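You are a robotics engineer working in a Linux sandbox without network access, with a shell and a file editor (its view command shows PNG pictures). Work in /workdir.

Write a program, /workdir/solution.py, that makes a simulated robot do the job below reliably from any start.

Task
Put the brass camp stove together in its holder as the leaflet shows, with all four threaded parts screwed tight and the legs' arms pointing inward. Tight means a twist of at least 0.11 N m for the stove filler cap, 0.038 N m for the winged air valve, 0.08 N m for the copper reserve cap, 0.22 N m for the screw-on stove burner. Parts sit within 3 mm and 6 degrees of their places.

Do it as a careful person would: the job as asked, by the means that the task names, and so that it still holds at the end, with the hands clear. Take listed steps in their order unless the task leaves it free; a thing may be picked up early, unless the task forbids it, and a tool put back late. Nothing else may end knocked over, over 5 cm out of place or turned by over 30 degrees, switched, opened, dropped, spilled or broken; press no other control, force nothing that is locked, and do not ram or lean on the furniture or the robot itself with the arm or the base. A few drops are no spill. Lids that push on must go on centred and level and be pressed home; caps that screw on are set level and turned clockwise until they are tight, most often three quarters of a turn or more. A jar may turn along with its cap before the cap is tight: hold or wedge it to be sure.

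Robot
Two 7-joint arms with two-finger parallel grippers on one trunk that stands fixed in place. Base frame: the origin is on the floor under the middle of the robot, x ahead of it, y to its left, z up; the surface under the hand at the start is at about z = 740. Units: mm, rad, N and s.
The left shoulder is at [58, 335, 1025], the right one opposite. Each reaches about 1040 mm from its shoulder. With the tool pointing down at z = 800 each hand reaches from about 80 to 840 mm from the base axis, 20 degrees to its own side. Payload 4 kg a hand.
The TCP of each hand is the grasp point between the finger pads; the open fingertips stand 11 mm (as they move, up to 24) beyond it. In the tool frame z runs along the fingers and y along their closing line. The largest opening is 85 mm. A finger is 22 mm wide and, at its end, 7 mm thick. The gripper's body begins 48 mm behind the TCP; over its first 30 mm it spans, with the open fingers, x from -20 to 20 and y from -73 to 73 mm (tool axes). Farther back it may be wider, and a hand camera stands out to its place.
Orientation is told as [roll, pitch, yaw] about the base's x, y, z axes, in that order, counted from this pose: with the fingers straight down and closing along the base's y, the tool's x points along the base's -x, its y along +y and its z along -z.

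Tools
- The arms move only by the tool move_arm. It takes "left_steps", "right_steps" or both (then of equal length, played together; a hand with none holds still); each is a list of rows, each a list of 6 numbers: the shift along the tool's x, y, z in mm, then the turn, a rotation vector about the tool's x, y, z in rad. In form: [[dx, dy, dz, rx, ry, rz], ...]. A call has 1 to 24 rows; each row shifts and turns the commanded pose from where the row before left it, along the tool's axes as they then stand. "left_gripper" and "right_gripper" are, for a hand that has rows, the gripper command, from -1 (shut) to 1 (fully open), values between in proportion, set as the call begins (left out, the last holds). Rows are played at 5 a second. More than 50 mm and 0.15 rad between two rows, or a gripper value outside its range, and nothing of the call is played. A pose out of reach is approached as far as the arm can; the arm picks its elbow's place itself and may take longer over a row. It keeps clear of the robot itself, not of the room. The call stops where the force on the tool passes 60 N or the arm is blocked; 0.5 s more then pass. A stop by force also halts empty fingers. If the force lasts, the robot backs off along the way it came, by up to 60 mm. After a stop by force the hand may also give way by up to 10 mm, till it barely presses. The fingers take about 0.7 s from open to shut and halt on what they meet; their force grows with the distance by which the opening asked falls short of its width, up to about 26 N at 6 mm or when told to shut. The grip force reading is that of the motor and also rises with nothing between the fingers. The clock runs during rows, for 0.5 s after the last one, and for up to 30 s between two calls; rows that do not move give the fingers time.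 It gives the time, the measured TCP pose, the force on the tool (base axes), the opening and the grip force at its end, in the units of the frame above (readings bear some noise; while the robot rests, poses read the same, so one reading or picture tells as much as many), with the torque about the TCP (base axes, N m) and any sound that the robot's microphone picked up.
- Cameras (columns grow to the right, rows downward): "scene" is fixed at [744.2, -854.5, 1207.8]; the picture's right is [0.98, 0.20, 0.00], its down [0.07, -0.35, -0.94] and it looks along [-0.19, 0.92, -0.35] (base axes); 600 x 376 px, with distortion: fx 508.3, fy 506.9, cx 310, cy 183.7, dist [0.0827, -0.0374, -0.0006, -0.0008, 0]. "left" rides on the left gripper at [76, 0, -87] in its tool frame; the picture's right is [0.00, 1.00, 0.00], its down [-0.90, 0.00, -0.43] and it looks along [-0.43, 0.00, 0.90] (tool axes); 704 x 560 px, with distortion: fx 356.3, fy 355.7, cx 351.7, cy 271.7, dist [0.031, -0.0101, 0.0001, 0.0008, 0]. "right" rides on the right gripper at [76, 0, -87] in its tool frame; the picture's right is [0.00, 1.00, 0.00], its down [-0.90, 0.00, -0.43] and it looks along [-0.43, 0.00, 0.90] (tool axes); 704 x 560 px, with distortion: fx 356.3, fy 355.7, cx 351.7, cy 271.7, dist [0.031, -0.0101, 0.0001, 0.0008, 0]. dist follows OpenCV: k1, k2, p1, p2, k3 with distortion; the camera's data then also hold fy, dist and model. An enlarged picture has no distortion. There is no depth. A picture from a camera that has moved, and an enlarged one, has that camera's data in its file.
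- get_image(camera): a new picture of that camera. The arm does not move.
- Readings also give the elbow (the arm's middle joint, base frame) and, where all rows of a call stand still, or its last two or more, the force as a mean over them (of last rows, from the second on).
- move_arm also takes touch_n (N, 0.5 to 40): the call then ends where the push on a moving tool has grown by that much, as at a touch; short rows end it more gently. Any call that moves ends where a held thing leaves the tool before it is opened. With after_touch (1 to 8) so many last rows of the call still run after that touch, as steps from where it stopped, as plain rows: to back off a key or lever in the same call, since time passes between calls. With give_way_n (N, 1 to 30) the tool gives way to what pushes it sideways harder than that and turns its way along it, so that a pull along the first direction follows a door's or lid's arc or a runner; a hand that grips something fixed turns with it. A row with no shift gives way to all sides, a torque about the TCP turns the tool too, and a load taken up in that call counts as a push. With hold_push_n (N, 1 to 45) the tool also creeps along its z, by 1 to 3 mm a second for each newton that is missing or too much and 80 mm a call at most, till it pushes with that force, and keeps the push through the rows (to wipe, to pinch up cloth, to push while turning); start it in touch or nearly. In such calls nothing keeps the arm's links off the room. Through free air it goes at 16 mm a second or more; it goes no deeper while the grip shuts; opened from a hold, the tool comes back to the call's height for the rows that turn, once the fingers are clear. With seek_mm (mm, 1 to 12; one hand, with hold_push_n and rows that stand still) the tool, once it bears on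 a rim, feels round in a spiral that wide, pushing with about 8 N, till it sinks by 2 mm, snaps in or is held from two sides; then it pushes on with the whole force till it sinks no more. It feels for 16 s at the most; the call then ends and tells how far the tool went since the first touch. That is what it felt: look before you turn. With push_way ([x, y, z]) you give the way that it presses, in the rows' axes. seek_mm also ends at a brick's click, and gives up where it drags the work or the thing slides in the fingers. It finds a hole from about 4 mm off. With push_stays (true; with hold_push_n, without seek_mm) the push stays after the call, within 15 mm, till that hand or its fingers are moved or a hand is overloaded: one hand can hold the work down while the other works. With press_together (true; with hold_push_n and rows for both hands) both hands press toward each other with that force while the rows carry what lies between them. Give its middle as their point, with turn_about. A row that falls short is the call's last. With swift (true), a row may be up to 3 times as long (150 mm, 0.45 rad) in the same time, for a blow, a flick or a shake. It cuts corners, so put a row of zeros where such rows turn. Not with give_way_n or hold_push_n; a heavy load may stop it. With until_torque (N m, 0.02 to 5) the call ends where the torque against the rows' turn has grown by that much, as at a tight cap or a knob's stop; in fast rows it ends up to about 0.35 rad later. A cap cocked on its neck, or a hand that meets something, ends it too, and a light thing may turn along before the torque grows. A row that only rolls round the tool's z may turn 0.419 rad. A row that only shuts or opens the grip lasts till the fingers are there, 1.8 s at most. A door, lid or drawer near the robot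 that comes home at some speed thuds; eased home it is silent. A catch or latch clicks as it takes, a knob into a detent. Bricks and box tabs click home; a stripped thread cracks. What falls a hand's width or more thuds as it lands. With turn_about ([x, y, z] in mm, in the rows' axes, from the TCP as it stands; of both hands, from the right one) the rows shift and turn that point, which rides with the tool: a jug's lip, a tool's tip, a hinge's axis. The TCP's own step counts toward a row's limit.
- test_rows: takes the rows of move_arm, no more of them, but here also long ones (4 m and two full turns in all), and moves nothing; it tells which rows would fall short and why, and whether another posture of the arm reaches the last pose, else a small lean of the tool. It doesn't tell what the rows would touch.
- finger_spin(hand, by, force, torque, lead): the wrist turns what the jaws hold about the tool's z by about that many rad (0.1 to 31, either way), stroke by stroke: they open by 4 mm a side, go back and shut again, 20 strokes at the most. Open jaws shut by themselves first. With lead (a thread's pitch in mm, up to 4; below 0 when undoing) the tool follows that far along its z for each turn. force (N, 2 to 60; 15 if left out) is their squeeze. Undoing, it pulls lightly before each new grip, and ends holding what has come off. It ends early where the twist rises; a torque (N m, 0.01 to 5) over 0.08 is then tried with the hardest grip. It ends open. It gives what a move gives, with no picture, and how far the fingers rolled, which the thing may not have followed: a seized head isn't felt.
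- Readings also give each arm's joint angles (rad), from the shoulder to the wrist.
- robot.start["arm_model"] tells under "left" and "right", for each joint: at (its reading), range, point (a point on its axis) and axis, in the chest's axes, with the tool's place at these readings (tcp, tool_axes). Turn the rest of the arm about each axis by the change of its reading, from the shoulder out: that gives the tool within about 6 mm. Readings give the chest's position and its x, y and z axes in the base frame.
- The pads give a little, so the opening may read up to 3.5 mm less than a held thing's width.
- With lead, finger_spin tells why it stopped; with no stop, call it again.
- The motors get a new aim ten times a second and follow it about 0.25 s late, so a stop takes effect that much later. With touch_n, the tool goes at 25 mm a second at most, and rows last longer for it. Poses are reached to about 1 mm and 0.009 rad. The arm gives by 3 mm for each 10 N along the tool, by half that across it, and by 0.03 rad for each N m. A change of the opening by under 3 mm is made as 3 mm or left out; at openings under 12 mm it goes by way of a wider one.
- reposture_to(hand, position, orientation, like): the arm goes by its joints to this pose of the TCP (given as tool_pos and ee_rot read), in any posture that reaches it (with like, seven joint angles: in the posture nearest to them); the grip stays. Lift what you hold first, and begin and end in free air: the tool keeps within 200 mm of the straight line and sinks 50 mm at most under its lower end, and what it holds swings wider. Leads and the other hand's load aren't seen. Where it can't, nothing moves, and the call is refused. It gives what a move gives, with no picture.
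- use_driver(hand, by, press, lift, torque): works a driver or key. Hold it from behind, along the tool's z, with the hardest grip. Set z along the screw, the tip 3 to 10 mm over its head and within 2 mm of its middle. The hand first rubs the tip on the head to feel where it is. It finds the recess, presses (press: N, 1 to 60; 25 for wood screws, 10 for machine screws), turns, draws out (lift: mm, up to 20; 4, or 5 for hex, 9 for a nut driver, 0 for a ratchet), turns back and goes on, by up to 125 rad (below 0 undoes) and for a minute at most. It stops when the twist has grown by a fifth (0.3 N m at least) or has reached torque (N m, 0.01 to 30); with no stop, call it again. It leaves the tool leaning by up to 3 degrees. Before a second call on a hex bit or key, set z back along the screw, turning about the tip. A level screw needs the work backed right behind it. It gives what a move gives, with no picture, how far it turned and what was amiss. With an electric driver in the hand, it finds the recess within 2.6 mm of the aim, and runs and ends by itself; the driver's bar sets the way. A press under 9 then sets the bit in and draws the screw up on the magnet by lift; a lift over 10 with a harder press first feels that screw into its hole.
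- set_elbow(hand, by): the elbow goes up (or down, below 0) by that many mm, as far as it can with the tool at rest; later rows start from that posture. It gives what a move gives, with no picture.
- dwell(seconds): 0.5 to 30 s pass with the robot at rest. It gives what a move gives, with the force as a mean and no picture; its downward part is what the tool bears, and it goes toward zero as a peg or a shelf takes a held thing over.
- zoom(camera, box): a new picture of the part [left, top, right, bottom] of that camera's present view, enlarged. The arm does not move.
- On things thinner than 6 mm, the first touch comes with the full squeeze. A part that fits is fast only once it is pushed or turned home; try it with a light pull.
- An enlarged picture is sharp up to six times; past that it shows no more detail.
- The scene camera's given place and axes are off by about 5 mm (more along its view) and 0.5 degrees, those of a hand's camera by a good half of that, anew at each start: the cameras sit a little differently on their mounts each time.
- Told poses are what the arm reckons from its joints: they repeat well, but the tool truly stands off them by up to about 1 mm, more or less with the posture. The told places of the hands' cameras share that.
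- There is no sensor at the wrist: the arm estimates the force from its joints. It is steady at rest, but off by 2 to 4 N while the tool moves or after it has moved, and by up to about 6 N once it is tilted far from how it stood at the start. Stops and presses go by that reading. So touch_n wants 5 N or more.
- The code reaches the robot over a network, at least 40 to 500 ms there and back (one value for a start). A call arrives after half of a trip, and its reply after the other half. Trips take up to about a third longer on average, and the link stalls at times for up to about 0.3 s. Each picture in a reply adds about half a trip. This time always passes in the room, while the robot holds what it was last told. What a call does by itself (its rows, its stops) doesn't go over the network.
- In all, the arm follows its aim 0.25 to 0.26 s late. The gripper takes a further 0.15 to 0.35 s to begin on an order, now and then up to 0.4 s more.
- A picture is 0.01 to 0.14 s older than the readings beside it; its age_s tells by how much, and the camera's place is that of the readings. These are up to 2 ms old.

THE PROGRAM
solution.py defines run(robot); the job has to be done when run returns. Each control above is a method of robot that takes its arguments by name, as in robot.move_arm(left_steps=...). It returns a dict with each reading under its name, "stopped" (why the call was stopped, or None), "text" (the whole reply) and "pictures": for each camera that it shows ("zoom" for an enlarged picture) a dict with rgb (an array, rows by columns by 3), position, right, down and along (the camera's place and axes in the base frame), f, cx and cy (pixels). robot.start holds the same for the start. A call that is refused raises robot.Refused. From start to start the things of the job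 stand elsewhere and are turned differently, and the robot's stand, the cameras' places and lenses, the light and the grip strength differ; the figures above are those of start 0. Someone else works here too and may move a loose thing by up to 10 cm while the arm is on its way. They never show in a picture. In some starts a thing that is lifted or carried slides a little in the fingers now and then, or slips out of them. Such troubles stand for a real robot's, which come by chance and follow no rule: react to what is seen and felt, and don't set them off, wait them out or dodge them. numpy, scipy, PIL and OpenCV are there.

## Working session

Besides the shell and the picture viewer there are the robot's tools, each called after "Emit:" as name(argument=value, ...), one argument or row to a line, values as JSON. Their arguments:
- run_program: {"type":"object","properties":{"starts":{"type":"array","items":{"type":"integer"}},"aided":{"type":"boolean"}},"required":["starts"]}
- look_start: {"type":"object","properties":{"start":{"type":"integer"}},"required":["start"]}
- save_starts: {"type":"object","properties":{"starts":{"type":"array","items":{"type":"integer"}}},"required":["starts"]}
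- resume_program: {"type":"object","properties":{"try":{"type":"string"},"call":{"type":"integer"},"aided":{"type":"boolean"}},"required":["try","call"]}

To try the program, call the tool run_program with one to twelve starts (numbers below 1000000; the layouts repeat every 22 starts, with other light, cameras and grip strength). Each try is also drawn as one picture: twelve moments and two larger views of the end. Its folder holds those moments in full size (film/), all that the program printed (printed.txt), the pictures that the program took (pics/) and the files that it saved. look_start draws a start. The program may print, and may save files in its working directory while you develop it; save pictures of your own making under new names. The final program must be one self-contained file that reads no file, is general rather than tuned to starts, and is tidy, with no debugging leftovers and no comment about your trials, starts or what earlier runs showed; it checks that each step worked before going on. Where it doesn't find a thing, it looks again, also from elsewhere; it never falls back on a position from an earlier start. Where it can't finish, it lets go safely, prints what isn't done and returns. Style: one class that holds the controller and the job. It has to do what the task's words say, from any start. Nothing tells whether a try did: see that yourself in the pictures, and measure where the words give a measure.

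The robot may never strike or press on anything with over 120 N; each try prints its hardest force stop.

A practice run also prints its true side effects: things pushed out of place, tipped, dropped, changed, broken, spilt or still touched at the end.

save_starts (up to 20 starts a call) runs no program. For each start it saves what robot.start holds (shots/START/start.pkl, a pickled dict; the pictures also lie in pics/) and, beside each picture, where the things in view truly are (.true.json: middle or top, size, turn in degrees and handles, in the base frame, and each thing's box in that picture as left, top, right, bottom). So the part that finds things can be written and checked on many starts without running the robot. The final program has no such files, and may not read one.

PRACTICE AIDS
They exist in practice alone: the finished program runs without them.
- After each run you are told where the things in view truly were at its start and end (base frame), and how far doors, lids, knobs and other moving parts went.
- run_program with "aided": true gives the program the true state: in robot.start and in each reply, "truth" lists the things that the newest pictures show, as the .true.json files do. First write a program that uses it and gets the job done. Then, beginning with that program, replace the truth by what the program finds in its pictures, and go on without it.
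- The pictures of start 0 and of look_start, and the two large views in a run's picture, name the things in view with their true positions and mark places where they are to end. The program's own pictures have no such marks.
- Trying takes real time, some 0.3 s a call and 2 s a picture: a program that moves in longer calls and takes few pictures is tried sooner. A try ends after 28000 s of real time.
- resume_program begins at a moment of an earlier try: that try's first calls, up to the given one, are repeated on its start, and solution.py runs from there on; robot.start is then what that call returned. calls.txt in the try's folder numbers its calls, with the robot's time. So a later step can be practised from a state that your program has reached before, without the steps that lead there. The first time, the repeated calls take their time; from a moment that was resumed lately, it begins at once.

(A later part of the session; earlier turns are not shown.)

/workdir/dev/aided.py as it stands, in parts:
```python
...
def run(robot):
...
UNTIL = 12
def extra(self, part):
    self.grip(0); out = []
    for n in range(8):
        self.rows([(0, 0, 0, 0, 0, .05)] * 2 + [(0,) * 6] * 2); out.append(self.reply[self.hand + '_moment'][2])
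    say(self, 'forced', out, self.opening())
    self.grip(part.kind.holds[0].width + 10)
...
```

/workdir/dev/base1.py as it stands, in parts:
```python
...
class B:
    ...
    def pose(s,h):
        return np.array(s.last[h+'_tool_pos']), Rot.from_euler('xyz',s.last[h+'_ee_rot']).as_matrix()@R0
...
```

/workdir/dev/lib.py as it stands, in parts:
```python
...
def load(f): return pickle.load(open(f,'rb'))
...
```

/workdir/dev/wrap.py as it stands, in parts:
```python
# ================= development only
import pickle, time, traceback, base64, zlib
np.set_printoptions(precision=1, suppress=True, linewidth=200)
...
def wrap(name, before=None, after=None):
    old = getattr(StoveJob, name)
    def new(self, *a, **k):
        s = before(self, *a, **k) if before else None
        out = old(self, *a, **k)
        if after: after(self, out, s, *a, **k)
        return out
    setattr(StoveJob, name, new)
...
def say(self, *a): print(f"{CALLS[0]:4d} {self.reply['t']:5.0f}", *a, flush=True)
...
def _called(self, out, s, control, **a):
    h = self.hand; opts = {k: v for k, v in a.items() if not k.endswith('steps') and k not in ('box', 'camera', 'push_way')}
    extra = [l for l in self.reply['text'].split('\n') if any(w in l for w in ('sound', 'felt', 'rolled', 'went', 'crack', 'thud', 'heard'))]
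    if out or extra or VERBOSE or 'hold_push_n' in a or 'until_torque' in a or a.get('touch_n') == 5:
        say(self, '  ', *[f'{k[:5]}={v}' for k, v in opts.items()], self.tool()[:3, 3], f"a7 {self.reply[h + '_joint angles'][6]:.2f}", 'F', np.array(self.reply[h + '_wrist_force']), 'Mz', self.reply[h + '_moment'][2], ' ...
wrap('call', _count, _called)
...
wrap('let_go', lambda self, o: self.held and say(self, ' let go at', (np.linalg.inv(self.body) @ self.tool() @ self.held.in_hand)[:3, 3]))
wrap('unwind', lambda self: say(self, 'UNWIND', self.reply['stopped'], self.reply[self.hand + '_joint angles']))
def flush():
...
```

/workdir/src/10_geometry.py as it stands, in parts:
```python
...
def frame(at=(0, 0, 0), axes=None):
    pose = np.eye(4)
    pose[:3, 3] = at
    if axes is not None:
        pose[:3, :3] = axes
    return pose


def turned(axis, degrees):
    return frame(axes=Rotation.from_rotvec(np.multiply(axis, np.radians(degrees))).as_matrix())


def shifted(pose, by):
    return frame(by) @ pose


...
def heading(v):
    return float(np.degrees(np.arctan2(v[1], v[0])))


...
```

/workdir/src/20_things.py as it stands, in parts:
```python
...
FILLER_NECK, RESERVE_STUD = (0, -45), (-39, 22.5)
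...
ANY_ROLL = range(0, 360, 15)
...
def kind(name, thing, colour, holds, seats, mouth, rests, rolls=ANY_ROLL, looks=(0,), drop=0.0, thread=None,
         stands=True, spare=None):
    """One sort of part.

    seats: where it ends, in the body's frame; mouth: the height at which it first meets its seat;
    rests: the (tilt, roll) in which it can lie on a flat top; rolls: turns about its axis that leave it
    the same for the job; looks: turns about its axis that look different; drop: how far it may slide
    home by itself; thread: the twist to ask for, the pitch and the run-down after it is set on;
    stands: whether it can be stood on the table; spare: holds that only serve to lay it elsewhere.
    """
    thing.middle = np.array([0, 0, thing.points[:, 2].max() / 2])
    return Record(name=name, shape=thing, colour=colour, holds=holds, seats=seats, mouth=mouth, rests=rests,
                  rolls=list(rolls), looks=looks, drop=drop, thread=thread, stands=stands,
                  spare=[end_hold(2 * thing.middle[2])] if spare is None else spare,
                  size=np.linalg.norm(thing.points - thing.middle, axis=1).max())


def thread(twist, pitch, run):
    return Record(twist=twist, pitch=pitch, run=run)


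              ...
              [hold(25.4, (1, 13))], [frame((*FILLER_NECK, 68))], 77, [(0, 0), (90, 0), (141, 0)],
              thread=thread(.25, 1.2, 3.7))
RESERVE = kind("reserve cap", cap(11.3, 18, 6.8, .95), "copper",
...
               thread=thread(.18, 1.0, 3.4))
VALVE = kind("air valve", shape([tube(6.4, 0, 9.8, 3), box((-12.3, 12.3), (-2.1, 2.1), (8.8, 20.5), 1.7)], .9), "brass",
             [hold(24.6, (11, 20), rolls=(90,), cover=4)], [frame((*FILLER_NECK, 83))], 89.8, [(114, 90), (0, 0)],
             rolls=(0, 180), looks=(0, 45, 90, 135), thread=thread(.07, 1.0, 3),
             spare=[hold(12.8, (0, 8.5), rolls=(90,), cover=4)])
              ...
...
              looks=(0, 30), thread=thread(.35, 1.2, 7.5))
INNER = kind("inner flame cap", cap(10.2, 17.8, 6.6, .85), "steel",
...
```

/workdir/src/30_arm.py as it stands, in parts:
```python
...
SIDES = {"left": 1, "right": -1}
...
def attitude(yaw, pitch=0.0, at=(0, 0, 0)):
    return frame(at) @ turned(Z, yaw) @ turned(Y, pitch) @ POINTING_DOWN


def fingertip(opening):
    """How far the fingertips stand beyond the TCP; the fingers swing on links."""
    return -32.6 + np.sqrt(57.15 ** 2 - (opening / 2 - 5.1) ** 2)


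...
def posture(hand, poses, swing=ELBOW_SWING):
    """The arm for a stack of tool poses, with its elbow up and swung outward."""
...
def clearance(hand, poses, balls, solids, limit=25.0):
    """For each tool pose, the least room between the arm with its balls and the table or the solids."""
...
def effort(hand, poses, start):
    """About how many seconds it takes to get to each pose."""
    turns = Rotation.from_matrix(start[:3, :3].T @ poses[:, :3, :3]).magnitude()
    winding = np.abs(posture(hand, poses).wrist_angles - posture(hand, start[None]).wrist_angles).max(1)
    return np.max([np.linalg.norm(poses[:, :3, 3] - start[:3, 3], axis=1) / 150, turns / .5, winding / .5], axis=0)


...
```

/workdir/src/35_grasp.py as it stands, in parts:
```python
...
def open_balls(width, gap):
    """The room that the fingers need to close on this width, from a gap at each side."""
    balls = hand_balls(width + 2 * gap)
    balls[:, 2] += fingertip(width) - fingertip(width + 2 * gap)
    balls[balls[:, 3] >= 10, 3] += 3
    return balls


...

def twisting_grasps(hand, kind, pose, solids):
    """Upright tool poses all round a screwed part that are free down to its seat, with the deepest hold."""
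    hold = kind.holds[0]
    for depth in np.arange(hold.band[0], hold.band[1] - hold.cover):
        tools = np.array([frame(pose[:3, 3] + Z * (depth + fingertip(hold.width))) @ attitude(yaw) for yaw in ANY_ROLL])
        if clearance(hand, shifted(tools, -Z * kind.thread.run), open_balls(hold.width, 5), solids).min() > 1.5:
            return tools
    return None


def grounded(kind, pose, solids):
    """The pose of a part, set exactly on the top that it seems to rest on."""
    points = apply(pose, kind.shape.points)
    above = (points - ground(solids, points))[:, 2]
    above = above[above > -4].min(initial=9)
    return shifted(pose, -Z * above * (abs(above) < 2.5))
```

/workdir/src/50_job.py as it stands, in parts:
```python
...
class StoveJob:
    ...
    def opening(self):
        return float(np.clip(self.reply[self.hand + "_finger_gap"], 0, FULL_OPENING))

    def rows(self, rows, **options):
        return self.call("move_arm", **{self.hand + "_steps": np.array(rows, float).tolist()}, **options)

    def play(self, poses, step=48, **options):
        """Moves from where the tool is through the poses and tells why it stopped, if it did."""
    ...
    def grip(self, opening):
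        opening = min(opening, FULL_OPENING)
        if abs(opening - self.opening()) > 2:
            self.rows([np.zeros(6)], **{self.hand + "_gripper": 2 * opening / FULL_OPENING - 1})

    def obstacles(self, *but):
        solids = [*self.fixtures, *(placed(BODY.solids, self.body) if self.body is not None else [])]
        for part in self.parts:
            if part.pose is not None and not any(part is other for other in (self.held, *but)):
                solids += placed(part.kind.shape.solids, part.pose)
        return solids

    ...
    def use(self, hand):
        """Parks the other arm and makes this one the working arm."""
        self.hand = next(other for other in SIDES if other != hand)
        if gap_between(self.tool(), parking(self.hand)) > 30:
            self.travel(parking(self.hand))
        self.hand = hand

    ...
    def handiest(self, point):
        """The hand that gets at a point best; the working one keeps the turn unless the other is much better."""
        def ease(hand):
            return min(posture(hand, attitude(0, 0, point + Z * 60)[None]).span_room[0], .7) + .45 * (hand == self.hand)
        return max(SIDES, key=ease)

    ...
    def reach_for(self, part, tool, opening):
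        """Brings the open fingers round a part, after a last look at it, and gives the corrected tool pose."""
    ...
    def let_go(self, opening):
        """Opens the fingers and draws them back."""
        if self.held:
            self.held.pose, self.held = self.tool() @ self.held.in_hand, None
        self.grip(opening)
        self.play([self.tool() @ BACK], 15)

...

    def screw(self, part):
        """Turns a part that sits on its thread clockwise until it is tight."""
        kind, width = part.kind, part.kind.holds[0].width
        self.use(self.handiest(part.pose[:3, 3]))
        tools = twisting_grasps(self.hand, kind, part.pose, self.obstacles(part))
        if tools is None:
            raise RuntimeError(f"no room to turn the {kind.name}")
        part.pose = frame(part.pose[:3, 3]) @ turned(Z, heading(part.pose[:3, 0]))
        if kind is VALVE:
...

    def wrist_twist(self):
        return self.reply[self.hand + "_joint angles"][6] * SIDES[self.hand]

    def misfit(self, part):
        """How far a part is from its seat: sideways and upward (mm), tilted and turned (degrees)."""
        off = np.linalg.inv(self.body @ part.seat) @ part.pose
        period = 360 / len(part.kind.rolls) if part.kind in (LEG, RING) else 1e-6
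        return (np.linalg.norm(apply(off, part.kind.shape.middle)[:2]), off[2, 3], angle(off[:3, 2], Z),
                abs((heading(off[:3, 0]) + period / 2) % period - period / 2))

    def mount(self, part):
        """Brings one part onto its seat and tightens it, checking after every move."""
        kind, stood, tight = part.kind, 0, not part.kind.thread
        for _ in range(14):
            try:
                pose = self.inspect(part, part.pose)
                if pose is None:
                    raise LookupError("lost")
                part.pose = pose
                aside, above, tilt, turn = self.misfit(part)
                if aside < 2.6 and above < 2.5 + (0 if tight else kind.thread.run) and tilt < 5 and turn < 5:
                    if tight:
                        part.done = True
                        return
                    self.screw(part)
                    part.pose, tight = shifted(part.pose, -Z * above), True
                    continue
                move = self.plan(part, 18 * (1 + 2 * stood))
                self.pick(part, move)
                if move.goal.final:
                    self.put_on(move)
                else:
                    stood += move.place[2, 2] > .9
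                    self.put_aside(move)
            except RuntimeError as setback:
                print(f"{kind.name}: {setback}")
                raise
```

```bash
cd /workdir && python3 - <<'E'
s=open('src/50_job.py').read()
a=s.index("    def screw(self"); b=s.index("    def misfit")
s=s[:a]+'''    def wrist_twist(self):
        return self.reply[self.hand + "_joint angles"][6] * SIDES[self.hand]

    def twist(self, by, lead=0.0, pace=.25, **options):
        """Rolls the tool clockwise about its own axis; tells how far it got."""
        count, start = int(np.ceil(abs(by) / pace)), heading(self.tool()[:3, 0])
        self.rows([(0, 0, lead * by / count, 0, 0, by / count)] * count, **options)
        rolled = np.radians(start - heading(self.tool()[:3, 0]))
        return (rolled + .5) % (2 * np.pi) - .5

    def regrip(self, centre, opening, turn, period):
        """Opens, winds the wrist back by turn and as many periods as it can, and shuts again with a light push."""
        self.grip(opening)
        turn -= period * np.floor((self.wrist_twist() + turn + 2.4) / period)
        goal = attitude(heading(-self.tool()[:3, 0]) - np.degrees(turn), 0, centre)
        if abs(turn) > .2:
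            self.twist(turn, pace=.4)
        self.play([goal], 5)
        self.grip(0)

    def feels_tight(self, steps, winged):
        """Turns on by small steps and tells whether the twist at the wrist shows a tight thread."""
        twists = []
        for _ in range(steps):
            self.twist(.035 if winged else .07, pace=.04)
            twists.append(self.reply[self.hand + "_moment"][2])
            if winged and twists[-1] > .34:
                return True
        return not winged and np.mean(twists) > .16

    def screw(self, part):
        """Turns a part that sits on its thread clockwise and tells whether it got tight.

        The pads slip on a round cap well above the twist asked for. The valve is run down by the ends of
        its wing, where they slip too, and is then tightened by the wing's faces.
        """
        kind, width, winged = part.kind, part.kind.holds[0].width, part.kind is VALVE
        self.use(self.handiest(part.pose[:3, 3]))
        part.pose = frame(part.pose[:3, 3]) @ turned(Z, heading(part.pose[:3, 0]))
        above, lead = max(self.misfit(part)[1], 0), kind.thread.pitch / (2 * np.pi)
        centre = twisting_centre(self.hand, kind, part.pose, above, self.obstacles(part))
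        yaws = heading(part.pose[:3, 1]) + np.array([0, 180]) if winged else ANY_ROLL
        tools = np.array([attitude(yaw, 0, centre) for yaw in yaws])
        arm = posture(self.hand, tools)
        tool = tools[np.argmin(abs(arm.wrist_angles[:, 2] + 1.3) + effort(self.hand, tools, self.tool()) / 4)]
        centre = self.reach_for(part, tool, width + 10)[:3, 3]
        self.grip(0)
        self.rows([(0, 0, 1, 0, 0, 0)])
        rolled, surely_free, tight = 0, (above + (-1 if winged else .5)) / lead, False
        while not tight and rolled < above / lead + 16:
            here = centre - Z * min(rolled * lead + .7, above + .3)
            if self.wrist_twist() > 1.7:
                self.regrip(here, width + 10, 0, np.pi if winged else .1)
            stroke = min(2.4 - self.wrist_twist(), 1.25 if winged else 4.8)
            if rolled < surely_free:
                rolled += max(self.twist(min(stroke, max(surely_free - rolled, .5)), lead), .3)
            else:
                rolled += max(self.twist(stroke, lead, until_torque=.24), .3)
            flipped = self.opening() < width - 4
            if flipped and not winged:
                break
            if self.reply["stopped"] or flipped:
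                if winged:
                    self.regrip(here, width + 10, 0 if flipped else 1.15, np.pi)
                tight = self.feels_tight(5 if not winged else 42 if flipped else 20, winged)
                if winged and not tight:
                    self.regrip(here, width + 10, np.pi / 2, np.pi)
        part.pose = frame(part.pose[:3, 3] - Z * above) @ turned(Z, heading(self.tool()[:3, 0]))
        self.let_go(width + 10)
        return tight

'''+s[b:]
s=s.replace('''                    self.screw(part)
                    part.pose, tight = shifted(part.pose, -Z * above), True
''','''                    tight = self.screw(part)
''').replace("if aside < 2.6 and above < 2.5 + (0 if tight else kind.thread.run) and tilt < 5 and turn < 5:\n                    if tight:","if aside < 2.6 and above < 2.5 + (kind.thread.run if kind.thread else 0) and tilt < 5 and turn < 5:\n                    if tight and (above < 1.2 or not kind.thread):")
open('src/50_job.py','w').write(s)
s=open('src/35_grasp.py').read()
a=s.index("def twisting_grasps"); b=s.index("def grounded")
s=s[:a]+'''def twisting_centre(hand, kind, pose, run, solids):
    """The lowest place of the upright tool on a screwed part at which it can turn all round down the run."""
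    hold = kind.holds[0]
    for depth in np.arange(hold.band[0], hold.band[1] - hold.cover):
        centre = pose[:3, 3] + Z * (depth + fingertip(hold.width))
        tools = np.array([attitude(yaw, 0, centre - Z * run) for yaw in ANY_ROLL])
        if clearance(hand, tools, open_balls(hold.width, 5), solids).min() > 2:
            return centre
    raise RuntimeError(f"no room to turn the {kind.name}")


'''+s[b:]
open('src/35_grasp.py','w').write(s)
s=open('src/20_things.py').read()
s=s.replace("[frame((*FILLER_NECK, 83))]","[frame((*FILLER_NECK, 82.2))]").replace("thread(.07, 1.0, 3)","thread(1.0, 3.2)").replace("thread(.25, 1.2, 3.7)","thread(1.2, 3.6)").replace("thread(.18, 1.0, 3.4)","thread(1.0, 3.4)").replace("thread(.35, 1.2, 7.5)","thread(1.2, 7.5)")
s=s.replace("def thread(twist, pitch, run):\n    return Record(twist=twist, pitch=pitch, run=run)","def thread(pitch, run):\n    return Record(pitch=pitch, run=run)").replace("the twist to ask for, the pitch and the run-down after it is set on","its pitch and how far it runs down after it is set on")
open('src/20_things.py','w').write(s)
s=open('dev/aided.py').read(); s=s[:s.index('def extra')]; open('dev/aided.py','w').write(s)
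s=open('dev/wrap.py').read()
s=s.replace("wrap('unwind'","""MZ = []
wrap('twist', None, lambda self, o, s, *a, **k: MZ.append(self.reply[self.hand + '_moment'][2]))
wrap('feels_tight', lambda *a: MZ.clear(), lambda self, o, s, *a: say(self, ' tight?', o, MZ[-8:], len(MZ), self.opening()))
wrap('unwind'""").replace("(out or '')[8:60].replace(' hand): ',')')","re.sub(r'stopped in row (\\d+) \\(\\w+ hand\\): (.{0,24}).*', r'r\\1 \\2', out or '')").replace("import pickle,","import re, pickle,").replace("*extra)","*[x[-40:] for x in extra])")
s=s.replace("f\"a7 {self.reply[h + '_joint angles'][6]:.2f}\", ","")
open('dev/wrap.py','w').write(s)
E
python3 - <<'E'
import pickle; print(sorted(pickle.load(open('/workdir/runs/013_start10/states.pkl','rb'))))
E
python3 dev/resume.py 013_start10 602 'UNTIL = 12' '_r = restore
def restore(robot):
    job = _r(robot)
    for p in job.parts[:5]: p.seat = p.kind.seats[0]
    return job'; ./build.sh dev/wrap.py dev/aided.py dev/r.py
```

```text
[163, 238, 244, 275, 331, 340, 367, 373, 397, 424, 451, 476, 503, 596, 602]
```

Emit:
resume_program(
  try="013_start10",
  call=602,
)

```text
start 10: the program ran to its end; ended at 1789 s after 456 calls; force stops 0; side effects: none; picture: runs/018_start10/film.png
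truly, at the start (base frame, mm): spirit cup middle [418.0, 14.0, 746.0], turned -132.0 degrees; inner flame cap middle [742.0, -165.0, 749.0], turned -37.0 degrees; black outer flame cap middle [746.0, 78.0, 752.0], turned -117.0 degrees; stove windshield middle [375.0, 152.0, 787.0], turned 33.0 degrees; stove leg middle [292.0, 133.0, 820.0], turned -135.0 degrees; stove leg middle [327.0, 97.0, 820.0], turned -135.0 degrees; stove leg middle [362.0, 62.0, 820.0], turned -135.0 degrees; iron pot ring middle [461.0, 230.0, 768.0], turned -45.0 degrees; stove filler cap middle [426.0, -74.0, 751.0], turned 126.0 degrees; winged air valve middle [491.0, -79.0, 746.0], turned -107.0 degrees; copper reserve cap middle [633.0, -142.0, 761.0], turned -35.0 degrees; screw-on stove burner middle [502.0, -138.0, 757.0], turned 96.0 degrees; stove frame board middle [397.0, 166.0, 756.0], turned -45.0 degrees; brass stove body middle [575.0, 57.0, 796.0], turned -45.0 degrees; stove leaflet middle [777.0, 296.0, 873.0], turned -41.0 degrees; stove burner board middle [679.0, -99.0, 751.0], turned -45.0 degrees
truly, at the end (base frame, mm): spirit cup middle [565.0, 56.0, 833.0], turned -20.0 degrees; black outer flame cap middle [566.0, 55.0, 882.0], turned -120.0 degrees; stove windshield middle [565.0, 57.0, 850.0], turned 119.0 degrees; stove leg middle [292.0, 133.0, 820.0], turned -135.0 degrees; stove leg middle [327.0, 97.0, 820.0], turned -135.0 degrees; stove leg middle [362.0, 62.0, 820.0], turned -135.0 degrees; iron pot ring middle [461.0, 230.0, 768.0], turned -45.0 degrees; stove filler cap middle [534.0, 24.0, 828.0], turned 45.0 degrees; winged air valve middle [534.0, 24.0, 843.0], turned -76.0 degrees; stove frame board middle [397.0, 166.0, 756.0], turned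 -45.0 degrees; brass stove body middle [575.0, 57.0, 796.0], turned -45.0 degrees
 28.8 r12 the force on the tool ch
 982  1661    hold_=8 seek_=3 [565.8  54.2 902.7] F [3.4 2.  8.7] Mz 0.04 gap 28.8  ince the first touch: [-1.4, -0.5, -0.2]
 982  1661  let go at [ -0.9  -1.6 120.7]
 984  1664 == outer flame cap real 1411
 990  1670  found l [564.9  53.7 870. ] tilt 1.0 in body [ -0.3  -2.2 120.7] misfit [2.4 3.7 1.  0. ] [2, 0.66, 0.73, 0.71]
 990  1670  plan l seat cost 13 w 30 gap 6 lean 1/0 tip [ 0.  -0.   8.3] 1s
 998  1680  reach: part moved [0.1 0.4 0.4] err [-0.7 -0.  -0.3]
1000  1683  picked 29.2
1003  1687  held [-0.1 -0.9 -0. ] [-0.2 -1.6 -0.1] 0.70 172
1003  1687  body [-0.7 -0.5 -0.1] 0.1 0.64 230
1008  1693    touch=5 [564.4  55.2 901.5] F [-1.9  2.3  1. ] Mz -0.09 gap 29.2 r12 the force on the tool ch
1009  1710    hold_=8 seek_=3 [565.6  54.6 900.9] F [-1.2  5.2  6.5] Mz -0.27 gap 29.2  since the first touch: [1.1, -0.4, -0.8]
1009  1710  let go at [  1.6   0.7 120.5]
1011  1713 == windshield real 1473
1017  1719  found l [376.  151.2 752. ] tilt 0.3 [2, 0.66, 0.71, 0.9]
1017  1719  plan l seat cost 13 w 58 gap 6 lean 0/0 tip [-0. -0. 44.] 1s
1026  1732  reach: part moved [-0.4  0.3  0.8] err [-0.1 -0.6 -0. ]
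1028  1735  picked 57.2
1031  1740  held [ 0.4 -1.  -0.2] [ 0.2  0.  -0. ] 0.77 218
1031  1740  body [ 0.1  0.2 -0. ] -0.0 0.68 210
1036  1748    touch=5 [565.1  55.7 879.5] F [-1.   1.8  1.5] Mz -0.07 gap 57.2 r21 the force on the tool ch
1036  1748  let go at [-0.9  1.1 67.2]
1038  1751 == windshield real 1507
1044  1756  found l [565.4  55.5 815.4] tilt 0.4 in body [-0.9  0.1 66.2] misfit [1.  0.2 0.4 0. ] [2, 0.68, 0.74, 0.67]
1044  1756 == leg real 1511
1054  1777  found l [290.3 128.5 750.3] tilt 1.4 [3, 0.31, 0.32, 0.91]
1054  1777  plan l seat cost 14 w 6 gap 6 lean 1/0 tip [ -0.   0. 100.] 2s
leg: the leg is no longer where it was
Traceback (most recent call last):
  File "solution.py", line 1497, in run
    if not part.done: job.mount(part)
                      ~~~~~~~~~^^^^^^
  File "solution.py", line 1388, in mount
    self.pick(part, move)
    ~~~~~~~~~^^^^^^^^^^^^
  File "solution.py", line 1411, in new
    out = old(self, *a, **k)
  File "solution.py", line 1236, in pick
    tool = self.reach_for(part, move.tool, move.width + 2 * move.gap)
  File "solution.py", line 1411, in new
    out = old(self, *a, **k)
  File "solution.py", line 1222, in reach_for
    raise RuntimeError(f"the {kind.name} is no longer where it was")
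RuntimeError: the leg is no longer where it was
calls 1058 real 1543 sim 1788.7
```

```bash
cd /workdir; wc -l src/* dev/*.py; cat build.sh; cat src/00_head.py src/10_geometry.py src/20_things.py
```

```text
    11 src/00_head.py
   192 src/10_geometry.py
   102 src/20_things.py
   187 src/30_arm.py
   184 src/35_grasp.py
   338 src/40_vision.py
   382 src/50_job.py
    35 dev/aided.py
    41 dev/ba.py
    36 dev/base0.py
    71 dev/base1.py
    36 dev/dims.py
    46 dev/gather.py
    54 dev/lib.py
    20 dev/ortho.py
     7 dev/r.py
     4 dev/resume.py
     9 dev/tile.py
    66 dev/vis0.py
    71 dev/wrap.py
    16 dev/x1.py
  1908 total
#!/bin/sh
# build.sh [dev files...]
cd /workdir; cat src/[0-8]*.py "$@" > solution.py; python3 -m py_compile solution.py
"""Puts the brass camp stove together in the order of its leaflet."""

import itertools
from types import SimpleNamespace as Record

import cv2
import numpy as np
from scipy import optimize, spatial
from scipy.spatial.transform import Rotation

X, Y, Z = np.eye(3)


# ---------------------------------------------------------------- poses (4 x 4 matrices, mm)

def unit(v):
    v = np.asarray(v, float)
    return v / np.maximum(np.linalg.norm(v, axis=-1, keepdims=True), 1e-9)


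def frame(at=(0, 0, 0), axes=None):
    pose = np.eye(4)
    pose[:3, 3] = at
    if axes is not None:
        pose[:3, :3] = axes
    return pose


def turned(axis, degrees):
    return frame(axes=Rotation.from_rotvec(np.multiply(axis, np.radians(degrees))).as_matrix())


def shifted(pose, by):
    return frame(by) @ pose


def apply(pose, points):
    return np.asarray(points, float) @ pose[:3, :3].T + pose[:3, 3]


def angle(a, b):
    return float(np.degrees(np.arccos(np.clip(unit(a) @ unit(b), -1, 1))))


def heading(v):
    return float(np.degrees(np.arctan2(v[1], v[0])))


def turn_between(a, b):
    """Rotation vector, in the axes of pose a, that turns it into pose b."""
    return Rotation.from_matrix(a[:3, :3].T @ b[:3, :3]).as_rotvec()


def gap_between(a, b):
    return float(np.linalg.norm(a[:3, 3] - b[:3, 3]))


def between(a, b, count):
    """Evenly spaced poses that lead from a to b in so many steps."""
    poses = np.tile(np.eye(4), (count + 1, 1, 1))
    poses[:, :3, 3] = np.linspace(a[:3, 3], b[:3, 3], count + 1)
    poses[:, :3, :3] = a[:3, :3] @ Rotation.from_rotvec(np.linspace(0, turn_between(a, b), count + 1)).as_matrix()
    return poses


# ---------------------------------------------------------------- shapes made of tubes and prisms

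def tube(radius, z0, z1, bore=0.0, at=(0, 0), soft=(0, 0), pose=np.eye(4)):
    """Round solid along z; soft holds the fillets of its lower and upper rim."""
    return Record(pose=pose @ frame((*at, 0)), radius=radius, bore=bore, z=(z0, z1), soft=soft, corners=None)


def prism(corners, z0, z1, soft=0.0, pose=np.eye(4)):
    """Convex polygon, its corners anticlockwise, drawn out along z."""
    corners = np.array(corners, float)
    middle = corners.mean(0)
    corners = corners - middle
    run = np.roll(corners, -1, 0) - corners
    walls = unit(np.c_[run[:, 1], -run[:, 0]])
    return Record(pose=pose @ frame((*middle, 0)), radius=np.linalg.norm(corners, axis=1).max(), bore=0.0,
                  z=(z0, z1), soft=(soft, soft), corners=corners, walls=walls, reach=(walls * corners).sum(1))


def box(x, y, z, soft=0.0, pose=np.eye(4)):
    (x0, x1), (y0, y1) = sorted(x), sorted(y)
    return prism([(x0, y0), (x1, y0), (x1, y1), (x0, y1)], *z, soft, pose)


def hexagon(flats, z0, z1, first=0.0):
    at = np.radians(first + 60 * np.arange(6))
    return prism(np.c_[np.cos(at), np.sin(at)] * flats / np.sqrt(3), z0, z1)


def placed(solids, pose):
    return [Record(**{**vars(s), "pose": pose @ s.pose}) for s in solids]


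def distance(solids, points):
    """Distance from each point to the nearest solid, below zero inside one."""
    least = np.full(points.shape[:-1], 1e3)
    for s in solids:
        p = (points - s.pose[:3, 3]) @ s.pose[:3, :3]
        if s.corners is None:
            r = np.hypot(p[..., 0], p[..., 1])
            side = np.maximum(r - s.radius, s.bore - r) if s.bore else r - s.radius
        else:
            side = (p[..., :2] @ s.walls.T - s.reach).max(-1)
        end = np.maximum(s.z[0] - p[..., 2], p[..., 2] - s.z[1])
        least = np.minimum(least, np.where((side > 0) & (end > 0), np.hypot(side, end), np.maximum(side, end)))
    return least


def ray_span(s, p, d, radius):
    """Where the rays p + t d enter and leave the endless column over a solid's outline."""
    if s.corners is None:
        a = (d[:, :2] ** 2).sum(1) + 1e-12
        b = (p[:, :2] * d[:, :2]).sum(1) / a
        root = b * b - ((p[:, :2] ** 2).sum(1) - radius ** 2) / a
        half = np.sqrt(np.maximum(root, 0))
        return np.where(root > 0, -b - half, 1e9), np.where(root > 0, -b + half, 1e9)
    rate = d[:, :2] @ s.walls.T + 1e-12
    t = (s.reach - p[:, :2] @ s.walls.T) / rate
    return np.where(rate < 0, t, -1e9).max(1), np.where(rate > 0, t, 1e9).min(1)


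def hidden(solids, points, eye):
    """Tells for each point whether a solid lies between it and the eye."""
    out = np.zeros(len(points), bool)
    length = np.linalg.norm(eye - points, axis=1)
    rays = (eye - points) / length[:, None]
    for s in solids:
        p, d = (points - s.pose[:3, 3]) @ s.pose[:3, :3], rays @ s.pose[:3, :3]
        t0, t1 = ((z - p[:, 2]) / (d[:, 2] + 1e-12) for z in s.z)
        enter, leave = ray_span(s, p, d, s.radius)
        enter = np.maximum(np.maximum(enter, np.minimum(t0, t1)), 0)
        leave = np.minimum(np.minimum(leave, np.maximum(t0, t1)), length)
        hit = leave > enter
        if s.bore:
            into, out_of = ray_span(s, p, d, s.bore)
            hit &= (enter < into) | (leave > out_of)
        out |= hit
    return out


def solid_edges(s, spacing):
    """Rows of point, normals of the two faces and fillet along the edges of one solid."""
    rows = []
    ends = list(zip(s.z, (-Z, Z), s.soft))
    if s.corners is None:
        for radius, way in ((s.radius, 1), (s.bore, -1)):
            if radius:
                at = np.linspace(0, 2 * np.pi, max(10, int(2 * np.pi * radius / spacing)), endpoint=False)
                for out in np.c_[np.cos(at), np.sin(at), 0 * at]:
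                    rows += [(*(out * radius + z * Z), *(out * way), *up, soft * (way > 0)) for z, up, soft in ends]
    else:
        def spread(a, b):
            count = max(2, int(np.linalg.norm(np.subtract(b, a)) / spacing))
            return np.linspace(a, b, 2 * count + 1)[1::2]
        for i, (corner, wall) in enumerate(zip(s.corners, s.walls)):
            rows += [(*corner, z[0], *wall, 0, *s.walls[i - 1], 0, s.soft[0]) for z in spread(s.z[:1], s.z[1:])]
            for p in spread(corner, s.corners[(i + 1) % len(s.corners)]):
                rows += [(*p, z, *wall, 0, *up, soft) for z, up, soft in ends]
    rows = np.array(rows)
    axes = s.pose[:3, :3].T
    return np.c_[apply(s.pose, rows[:, :3]), rows[:, 3:6] @ axes, rows[:, 6:9] @ axes, rows[:, 9]]


def shape(solids, spacing=2.0, plain=()):
    """A thing's solids with the edges that a camera can see; plain solids give no edges."""
    every = [*solids, *plain]
    edges = np.vstack([solid_edges(s, spacing) for s in solids])
    p, a, b = edges[:, :3], edges[:, 3:6], edges[:, 6:9]
    free = np.minimum(distance(every, p + .3 * a - .1 * b), distance(every, p + .3 * b - .1 * a)) > 0
    flanks = [(*apply(s.pose, z * Z), *s.pose[:3, 2], s.radius) for s in solids if s.corners is None
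              for z in np.arange(s.z[0] + s.soft[0] + .6, s.z[1] - s.soft[1] - .3, spacing * .7)]
    filling = np.random.default_rng(0).uniform(p.min(0), p.max(0), (9000, 3))
    return Record(solids=every, edges=edges[free], flanks=np.reshape(flanks, (-1, 7)), points=p, middle=p.mean(0),
                  core=filling[distance(every, filling) < 0][:40])


def outline(thing, pose, eye):
    """Points on the edges that show from the eye, and the direction across each edge."""
    eye = (eye - pose[:3, 3]) @ pose[:3, :3]
    p, a, b, soft = np.split(thing.edges, [3, 6, 9], axis=1)
    sight = unit(eye - p)
    front_a, front_b = (a * sight).sum(1), (b * sight).sum(1)
    across = unit(np.cross(np.cross(a, b), sight))
    across *= np.sign((across * (a + b)).sum(1, keepdims=True) + 1e-9)
    border = front_a * front_b < 0
    keep = border | ((np.minimum(front_a, front_b) > .08) & (soft[:, 0] < .6))
    clear = p + .25 * (a + b)
    p = np.where(border[:, None], p + soft * (across - a - b), p)
    found = [(p[keep], across[keep], clear[keep])]
    centre, axis, radius = np.split(thing.flanks, [3, 6], axis=1)
    away = eye - centre - ((eye - centre) * axis).sum(1, keepdims=True) * axis
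    share = radius / np.maximum(np.linalg.norm(away, axis=1, keepdims=True), 1e-6)
    keep = (share[:, 0] < .8) & (np.abs((unit(eye - centre) * axis).sum(1)) < .985)
    for side in (1, -1):
        out = unit(away) * share + side * np.cross(axis, unit(away)) * np.sqrt(np.maximum(1 - share ** 2, 0))
        found.append(((centre + radius * out)[keep], out[keep], (centre + (radius + .25) * out)[keep]))
    p, across, clear = (np.vstack(column) for column in zip(*found))
    seen = ~hidden(thing.solids, clear, eye)
    return apply(pose, p[seen]), across[seen] @ pose[:3, :3].T


# ---------------------------------------------------------------- the stove kit

TABLE = 740.0
BODY_FOOT = TABLE + 9
SOCKETS = [turned(Z, at) @ frame((71, 0, 0)) for at in (90, 210, 330)]
FILLER_NECK, RESERVE_STUD = (0, -45), (-39, 22.5)
PUMP = turned(Z, 30) @ frame((0, 0, 45)) @ turned(Y, 90)
ANY_ROLL = range(0, 360, 15)

BODY = shape(
    [tube(64.1, 10, 66, soft=(2, 8)), hexagon(16.5, 66, 78.2, 30), tube(5.9, 78.2, 94, soft=(0, 1.2)),
     tube(8.4, 66, 76.9, at=FILLER_NECK, soft=(0, 1.2)), tube(5.9, 66, 77.3, at=RESERVE_STUD, soft=(0, 1.2))]
    + [box(x, y, (0, 58.3), pose=socket) for socket in SOCKETS for x, y in (
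        ((-6.5, 6.5), (3.85, 6.5)), ((-6.5, 6.5), (-6.5, -3.85)),
        ((3.85, 6.5), (-3.85, 3.85)), ((-6.5, -3.85), (-3.85, 3.85)))],
    plain=[tube(9, 62, 93, pose=PUMP)] + [box((-6, 15), (-15, 15), (0, 11), pose=socket) for socket in SOCKETS])
HOLDER = shape(
    [box(x, y, (-9, 10.5)) for x, y in (((-85.5, 96.6), (-78.7, -68.4)), ((-85.5, 96.6), (81.9, 92.2)),
                                        ((-85.5, -75.2), (-68.4, 81.9)), ((86.3, 96.6), (-68.4, 81.9)))],
    6, plain=[box((-76, 87), (-69, 82), (-9, 0))])
FRAME_BOARD = shape(
    [box((-80, 80), (-165, 165), (0, 12))] + [box((x - 16, x + 16), (-131, -99), (12, 32)) for x in (-50, 0, 50)],
    5, plain=[box((x - 4, x + 4), (30, 150), (12, 22)) for x in (-30, 30)])
BURNER_BOARD = shape([box((-75, 75), (-135, 135), (0, 12)), tube(5.7, 12, 23, at=(-33, 85))], 4)
LEAFLET_FACE = frame((0, -96, 0)) @ turned(X, -27)
LEAFLET = shape([box((-210, 210), (0, 1), (0, 299), pose=LEAFLET_FACE)], 12,
                plain=[prism([(-93, 0), (96, 0), (41, 262)], -208, 208, pose=frame(axes=np.c_[Y, Z, X]))])


def hold(width, band, at=(0, 0), rolls=(0,), cover=5):
    """A place for the pads: they close on a line along the part's axis, over the heights in band."""
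    return Record(width=width, band=band, cover=cover, tilts=range(-120, 121, 5), grips=None,
                  frames=[frame((*at, sum(band) / 2)) @ turned(Z, roll) for roll in rolls])


def end_hold(height):
    """The pads on the two ends of a round part that lies on its side."""
    return Record(width=height, band=(-3, 3), cover=4, tilts=[0], grips=None,
                  frames=[frame((0, 0, height / 2)) @ turned(X, side) for side in (90, -90)])


def cap(radius, height, bore, bevel, extra=()):
    return shape([tube(radius, 0, height - .9, bore, soft=(.5, .8)), tube(radius - bevel, height - 3, height), *extra],
                 1.2)


def kind(name, thing, colour, holds, seats, mouth, rests, rolls=ANY_ROLL, looks=(0,), drop=0.0, thread=None,
         stands=True, spare=None):
    """One sort of part.

    seats: where it ends, in the body's frame; mouth: the height at which it first meets its seat;
    rests: the (tilt, roll) in which it can lie on a flat top; rolls: turns about its axis that leave it
    the same for the job; looks: turns about its axis that look different; drop: how far it may slide
    home by itself; thread: its pitch and how far it runs down after it is set on;
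    stands: whether it can be stood on the table; spare: holds that only serve to lay it elsewhere.
    """
    thing.middle = np.array([0, 0, thing.points[:, 2].max() / 2])
    return Record(name=name, shape=thing, colour=colour, holds=holds, seats=seats, mouth=mouth, rests=rests,
                  rolls=list(rolls), looks=looks, drop=drop, thread=thread, stands=stands,
                  spare=[end_hold(2 * thing.middle[2])] if spare is None else spare,
                  size=np.linalg.norm(thing.points - thing.middle, axis=1).max())


def thread(pitch, run):
    return Record(pitch=pitch, run=run)


CAP_RESTS = [(0, 0), (90, 0), (180, 0)]
FILLER = kind("filler cap", cap(12.6, 14, 8.8, .95, [tube(2.95, 14, 21.8, soft=(0, .8))]), "brass",
              [hold(25.4, (1, 13))], [frame((*FILLER_NECK, 68))], 77, [(0, 0), (90, 0), (141, 0)],
              thread=thread(1.2, 3.6))
RESERVE = kind("reserve cap", cap(11.3, 18, 6.8, .95), "copper",
               [hold(22.6, (1, 16.5))], [frame((*RESERVE_STUD, 66.2))], 77.3, CAP_RESTS,
               thread=thread(1.0, 3.4))
VALVE = kind("air valve", shape([tube(6.4, 0, 9.8, 3), box((-12.3, 12.3), (-2.1, 2.1), (8.8, 20.5), 1.7)], .9), "brass",
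             [hold(24.6, (11, 20), rolls=(90,), cover=4)], [frame((*FILLER_NECK, 82.2))], 89.8, [(114, 90), (0, 0)],
             rolls=(0, 180), looks=(0, 45, 90, 135), thread=thread(1.0, 3.2),
             spare=[hold(12.8, (0, 8.5), rolls=(90,), cover=4)])
CUP = kind("spirit cup", shape([tube(24, 0, 3.3, 6.7, soft=(2.4, 0)), tube(24, 3.3, 12.4, 22.5)], 1.6), "brass",
           [hold(48, (2.5, 12))], [frame((0, 0, 78.2))], 94, CAP_RESTS, drop=6)
BURNER = kind("burner", shape([hexagon(17.7, 0, 14.2), tube(18.9, 30.6, 35, soft=(1, 0)), tube(18.9, 35, 46, 16.3),
                               tube(6, 35, 54, soft=(0, 1.6))], 1.5, plain=[tube(7, 14.2, 30.6)]), "brass",
              [hold(37.8, (31.5, 46), cover=7)], [frame((0, 0, 81))], 94, [(71, 0), (0, 0), (149, 0)],
              looks=(0, 30), thread=thread(1.2, 7.5))
INNER = kind("inner flame cap", cap(10.2, 17.8, 6.6, .85), "steel",
             [hold(20, (0, 16.5), cover=4)], [frame((0, 0, 119))], 136, CAP_RESTS, drop=9)
OUTER = kind("outer flame cap", cap(14.75, 23.6, 11.4, .75), "black",
             [hold(30, (0, 22.5))], [frame((0, 0, 117))], 137, CAP_RESTS, drop=6)
WINDSHIELD = kind("windshield", shape([tube(29, 0, 70, 27.5)], 2.5), "steel",
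                  [hold(58, (30, 70), cover=10)], [frame((0, 0, 66))], 141, CAP_RESTS)
LEG = kind("leg", shape([box((-3.4, 3.4), (-3.4, 3.4), (0, 30), .5), tube(3.25, 30, 137, soft=(0, 2)),
                         box((0, 31.8), (-2.5, 2.5), (119.8, 126), .5)], 2), "steel",
           [hold(6.5, (100, 134), rolls=(0, 180), cover=15), hold(6.5, (70, 105), rolls=(90, 270), cover=18)],
           [socket @ frame((0, 0, 30)) @ turned(Z, 180) for socket in SOCKETS], 58.3, [(0, 0), (90, 90), (90, -90)],
           rolls=(0,), looks=range(0, 360, 30), stands=False, spare=[])
RING = kind("pot ring", shape([tube(63.3, 0, 4, 37)] + [box((38.5, 62.1), (-2.5, 2.5), (4, 12.7), .5, turned(Z, at))
                                                        for at in range(0, 360, 60)], 3), "black",
            [hold(28, (0, 4), at=(0, 49.3), rolls=(0, 180), cover=3.5)], [frame((0, 0, 156.3))], 167, [(0, 0)],
            rolls=range(0, 360, 60), looks=(0, 15, 30, 45), stands=False, spare=[])
ORDER = [FILLER, RESERVE, VALVE, CUP, BURNER, INNER, OUTER, WINDSHIELD, LEG, LEG, LEG, RING]
```

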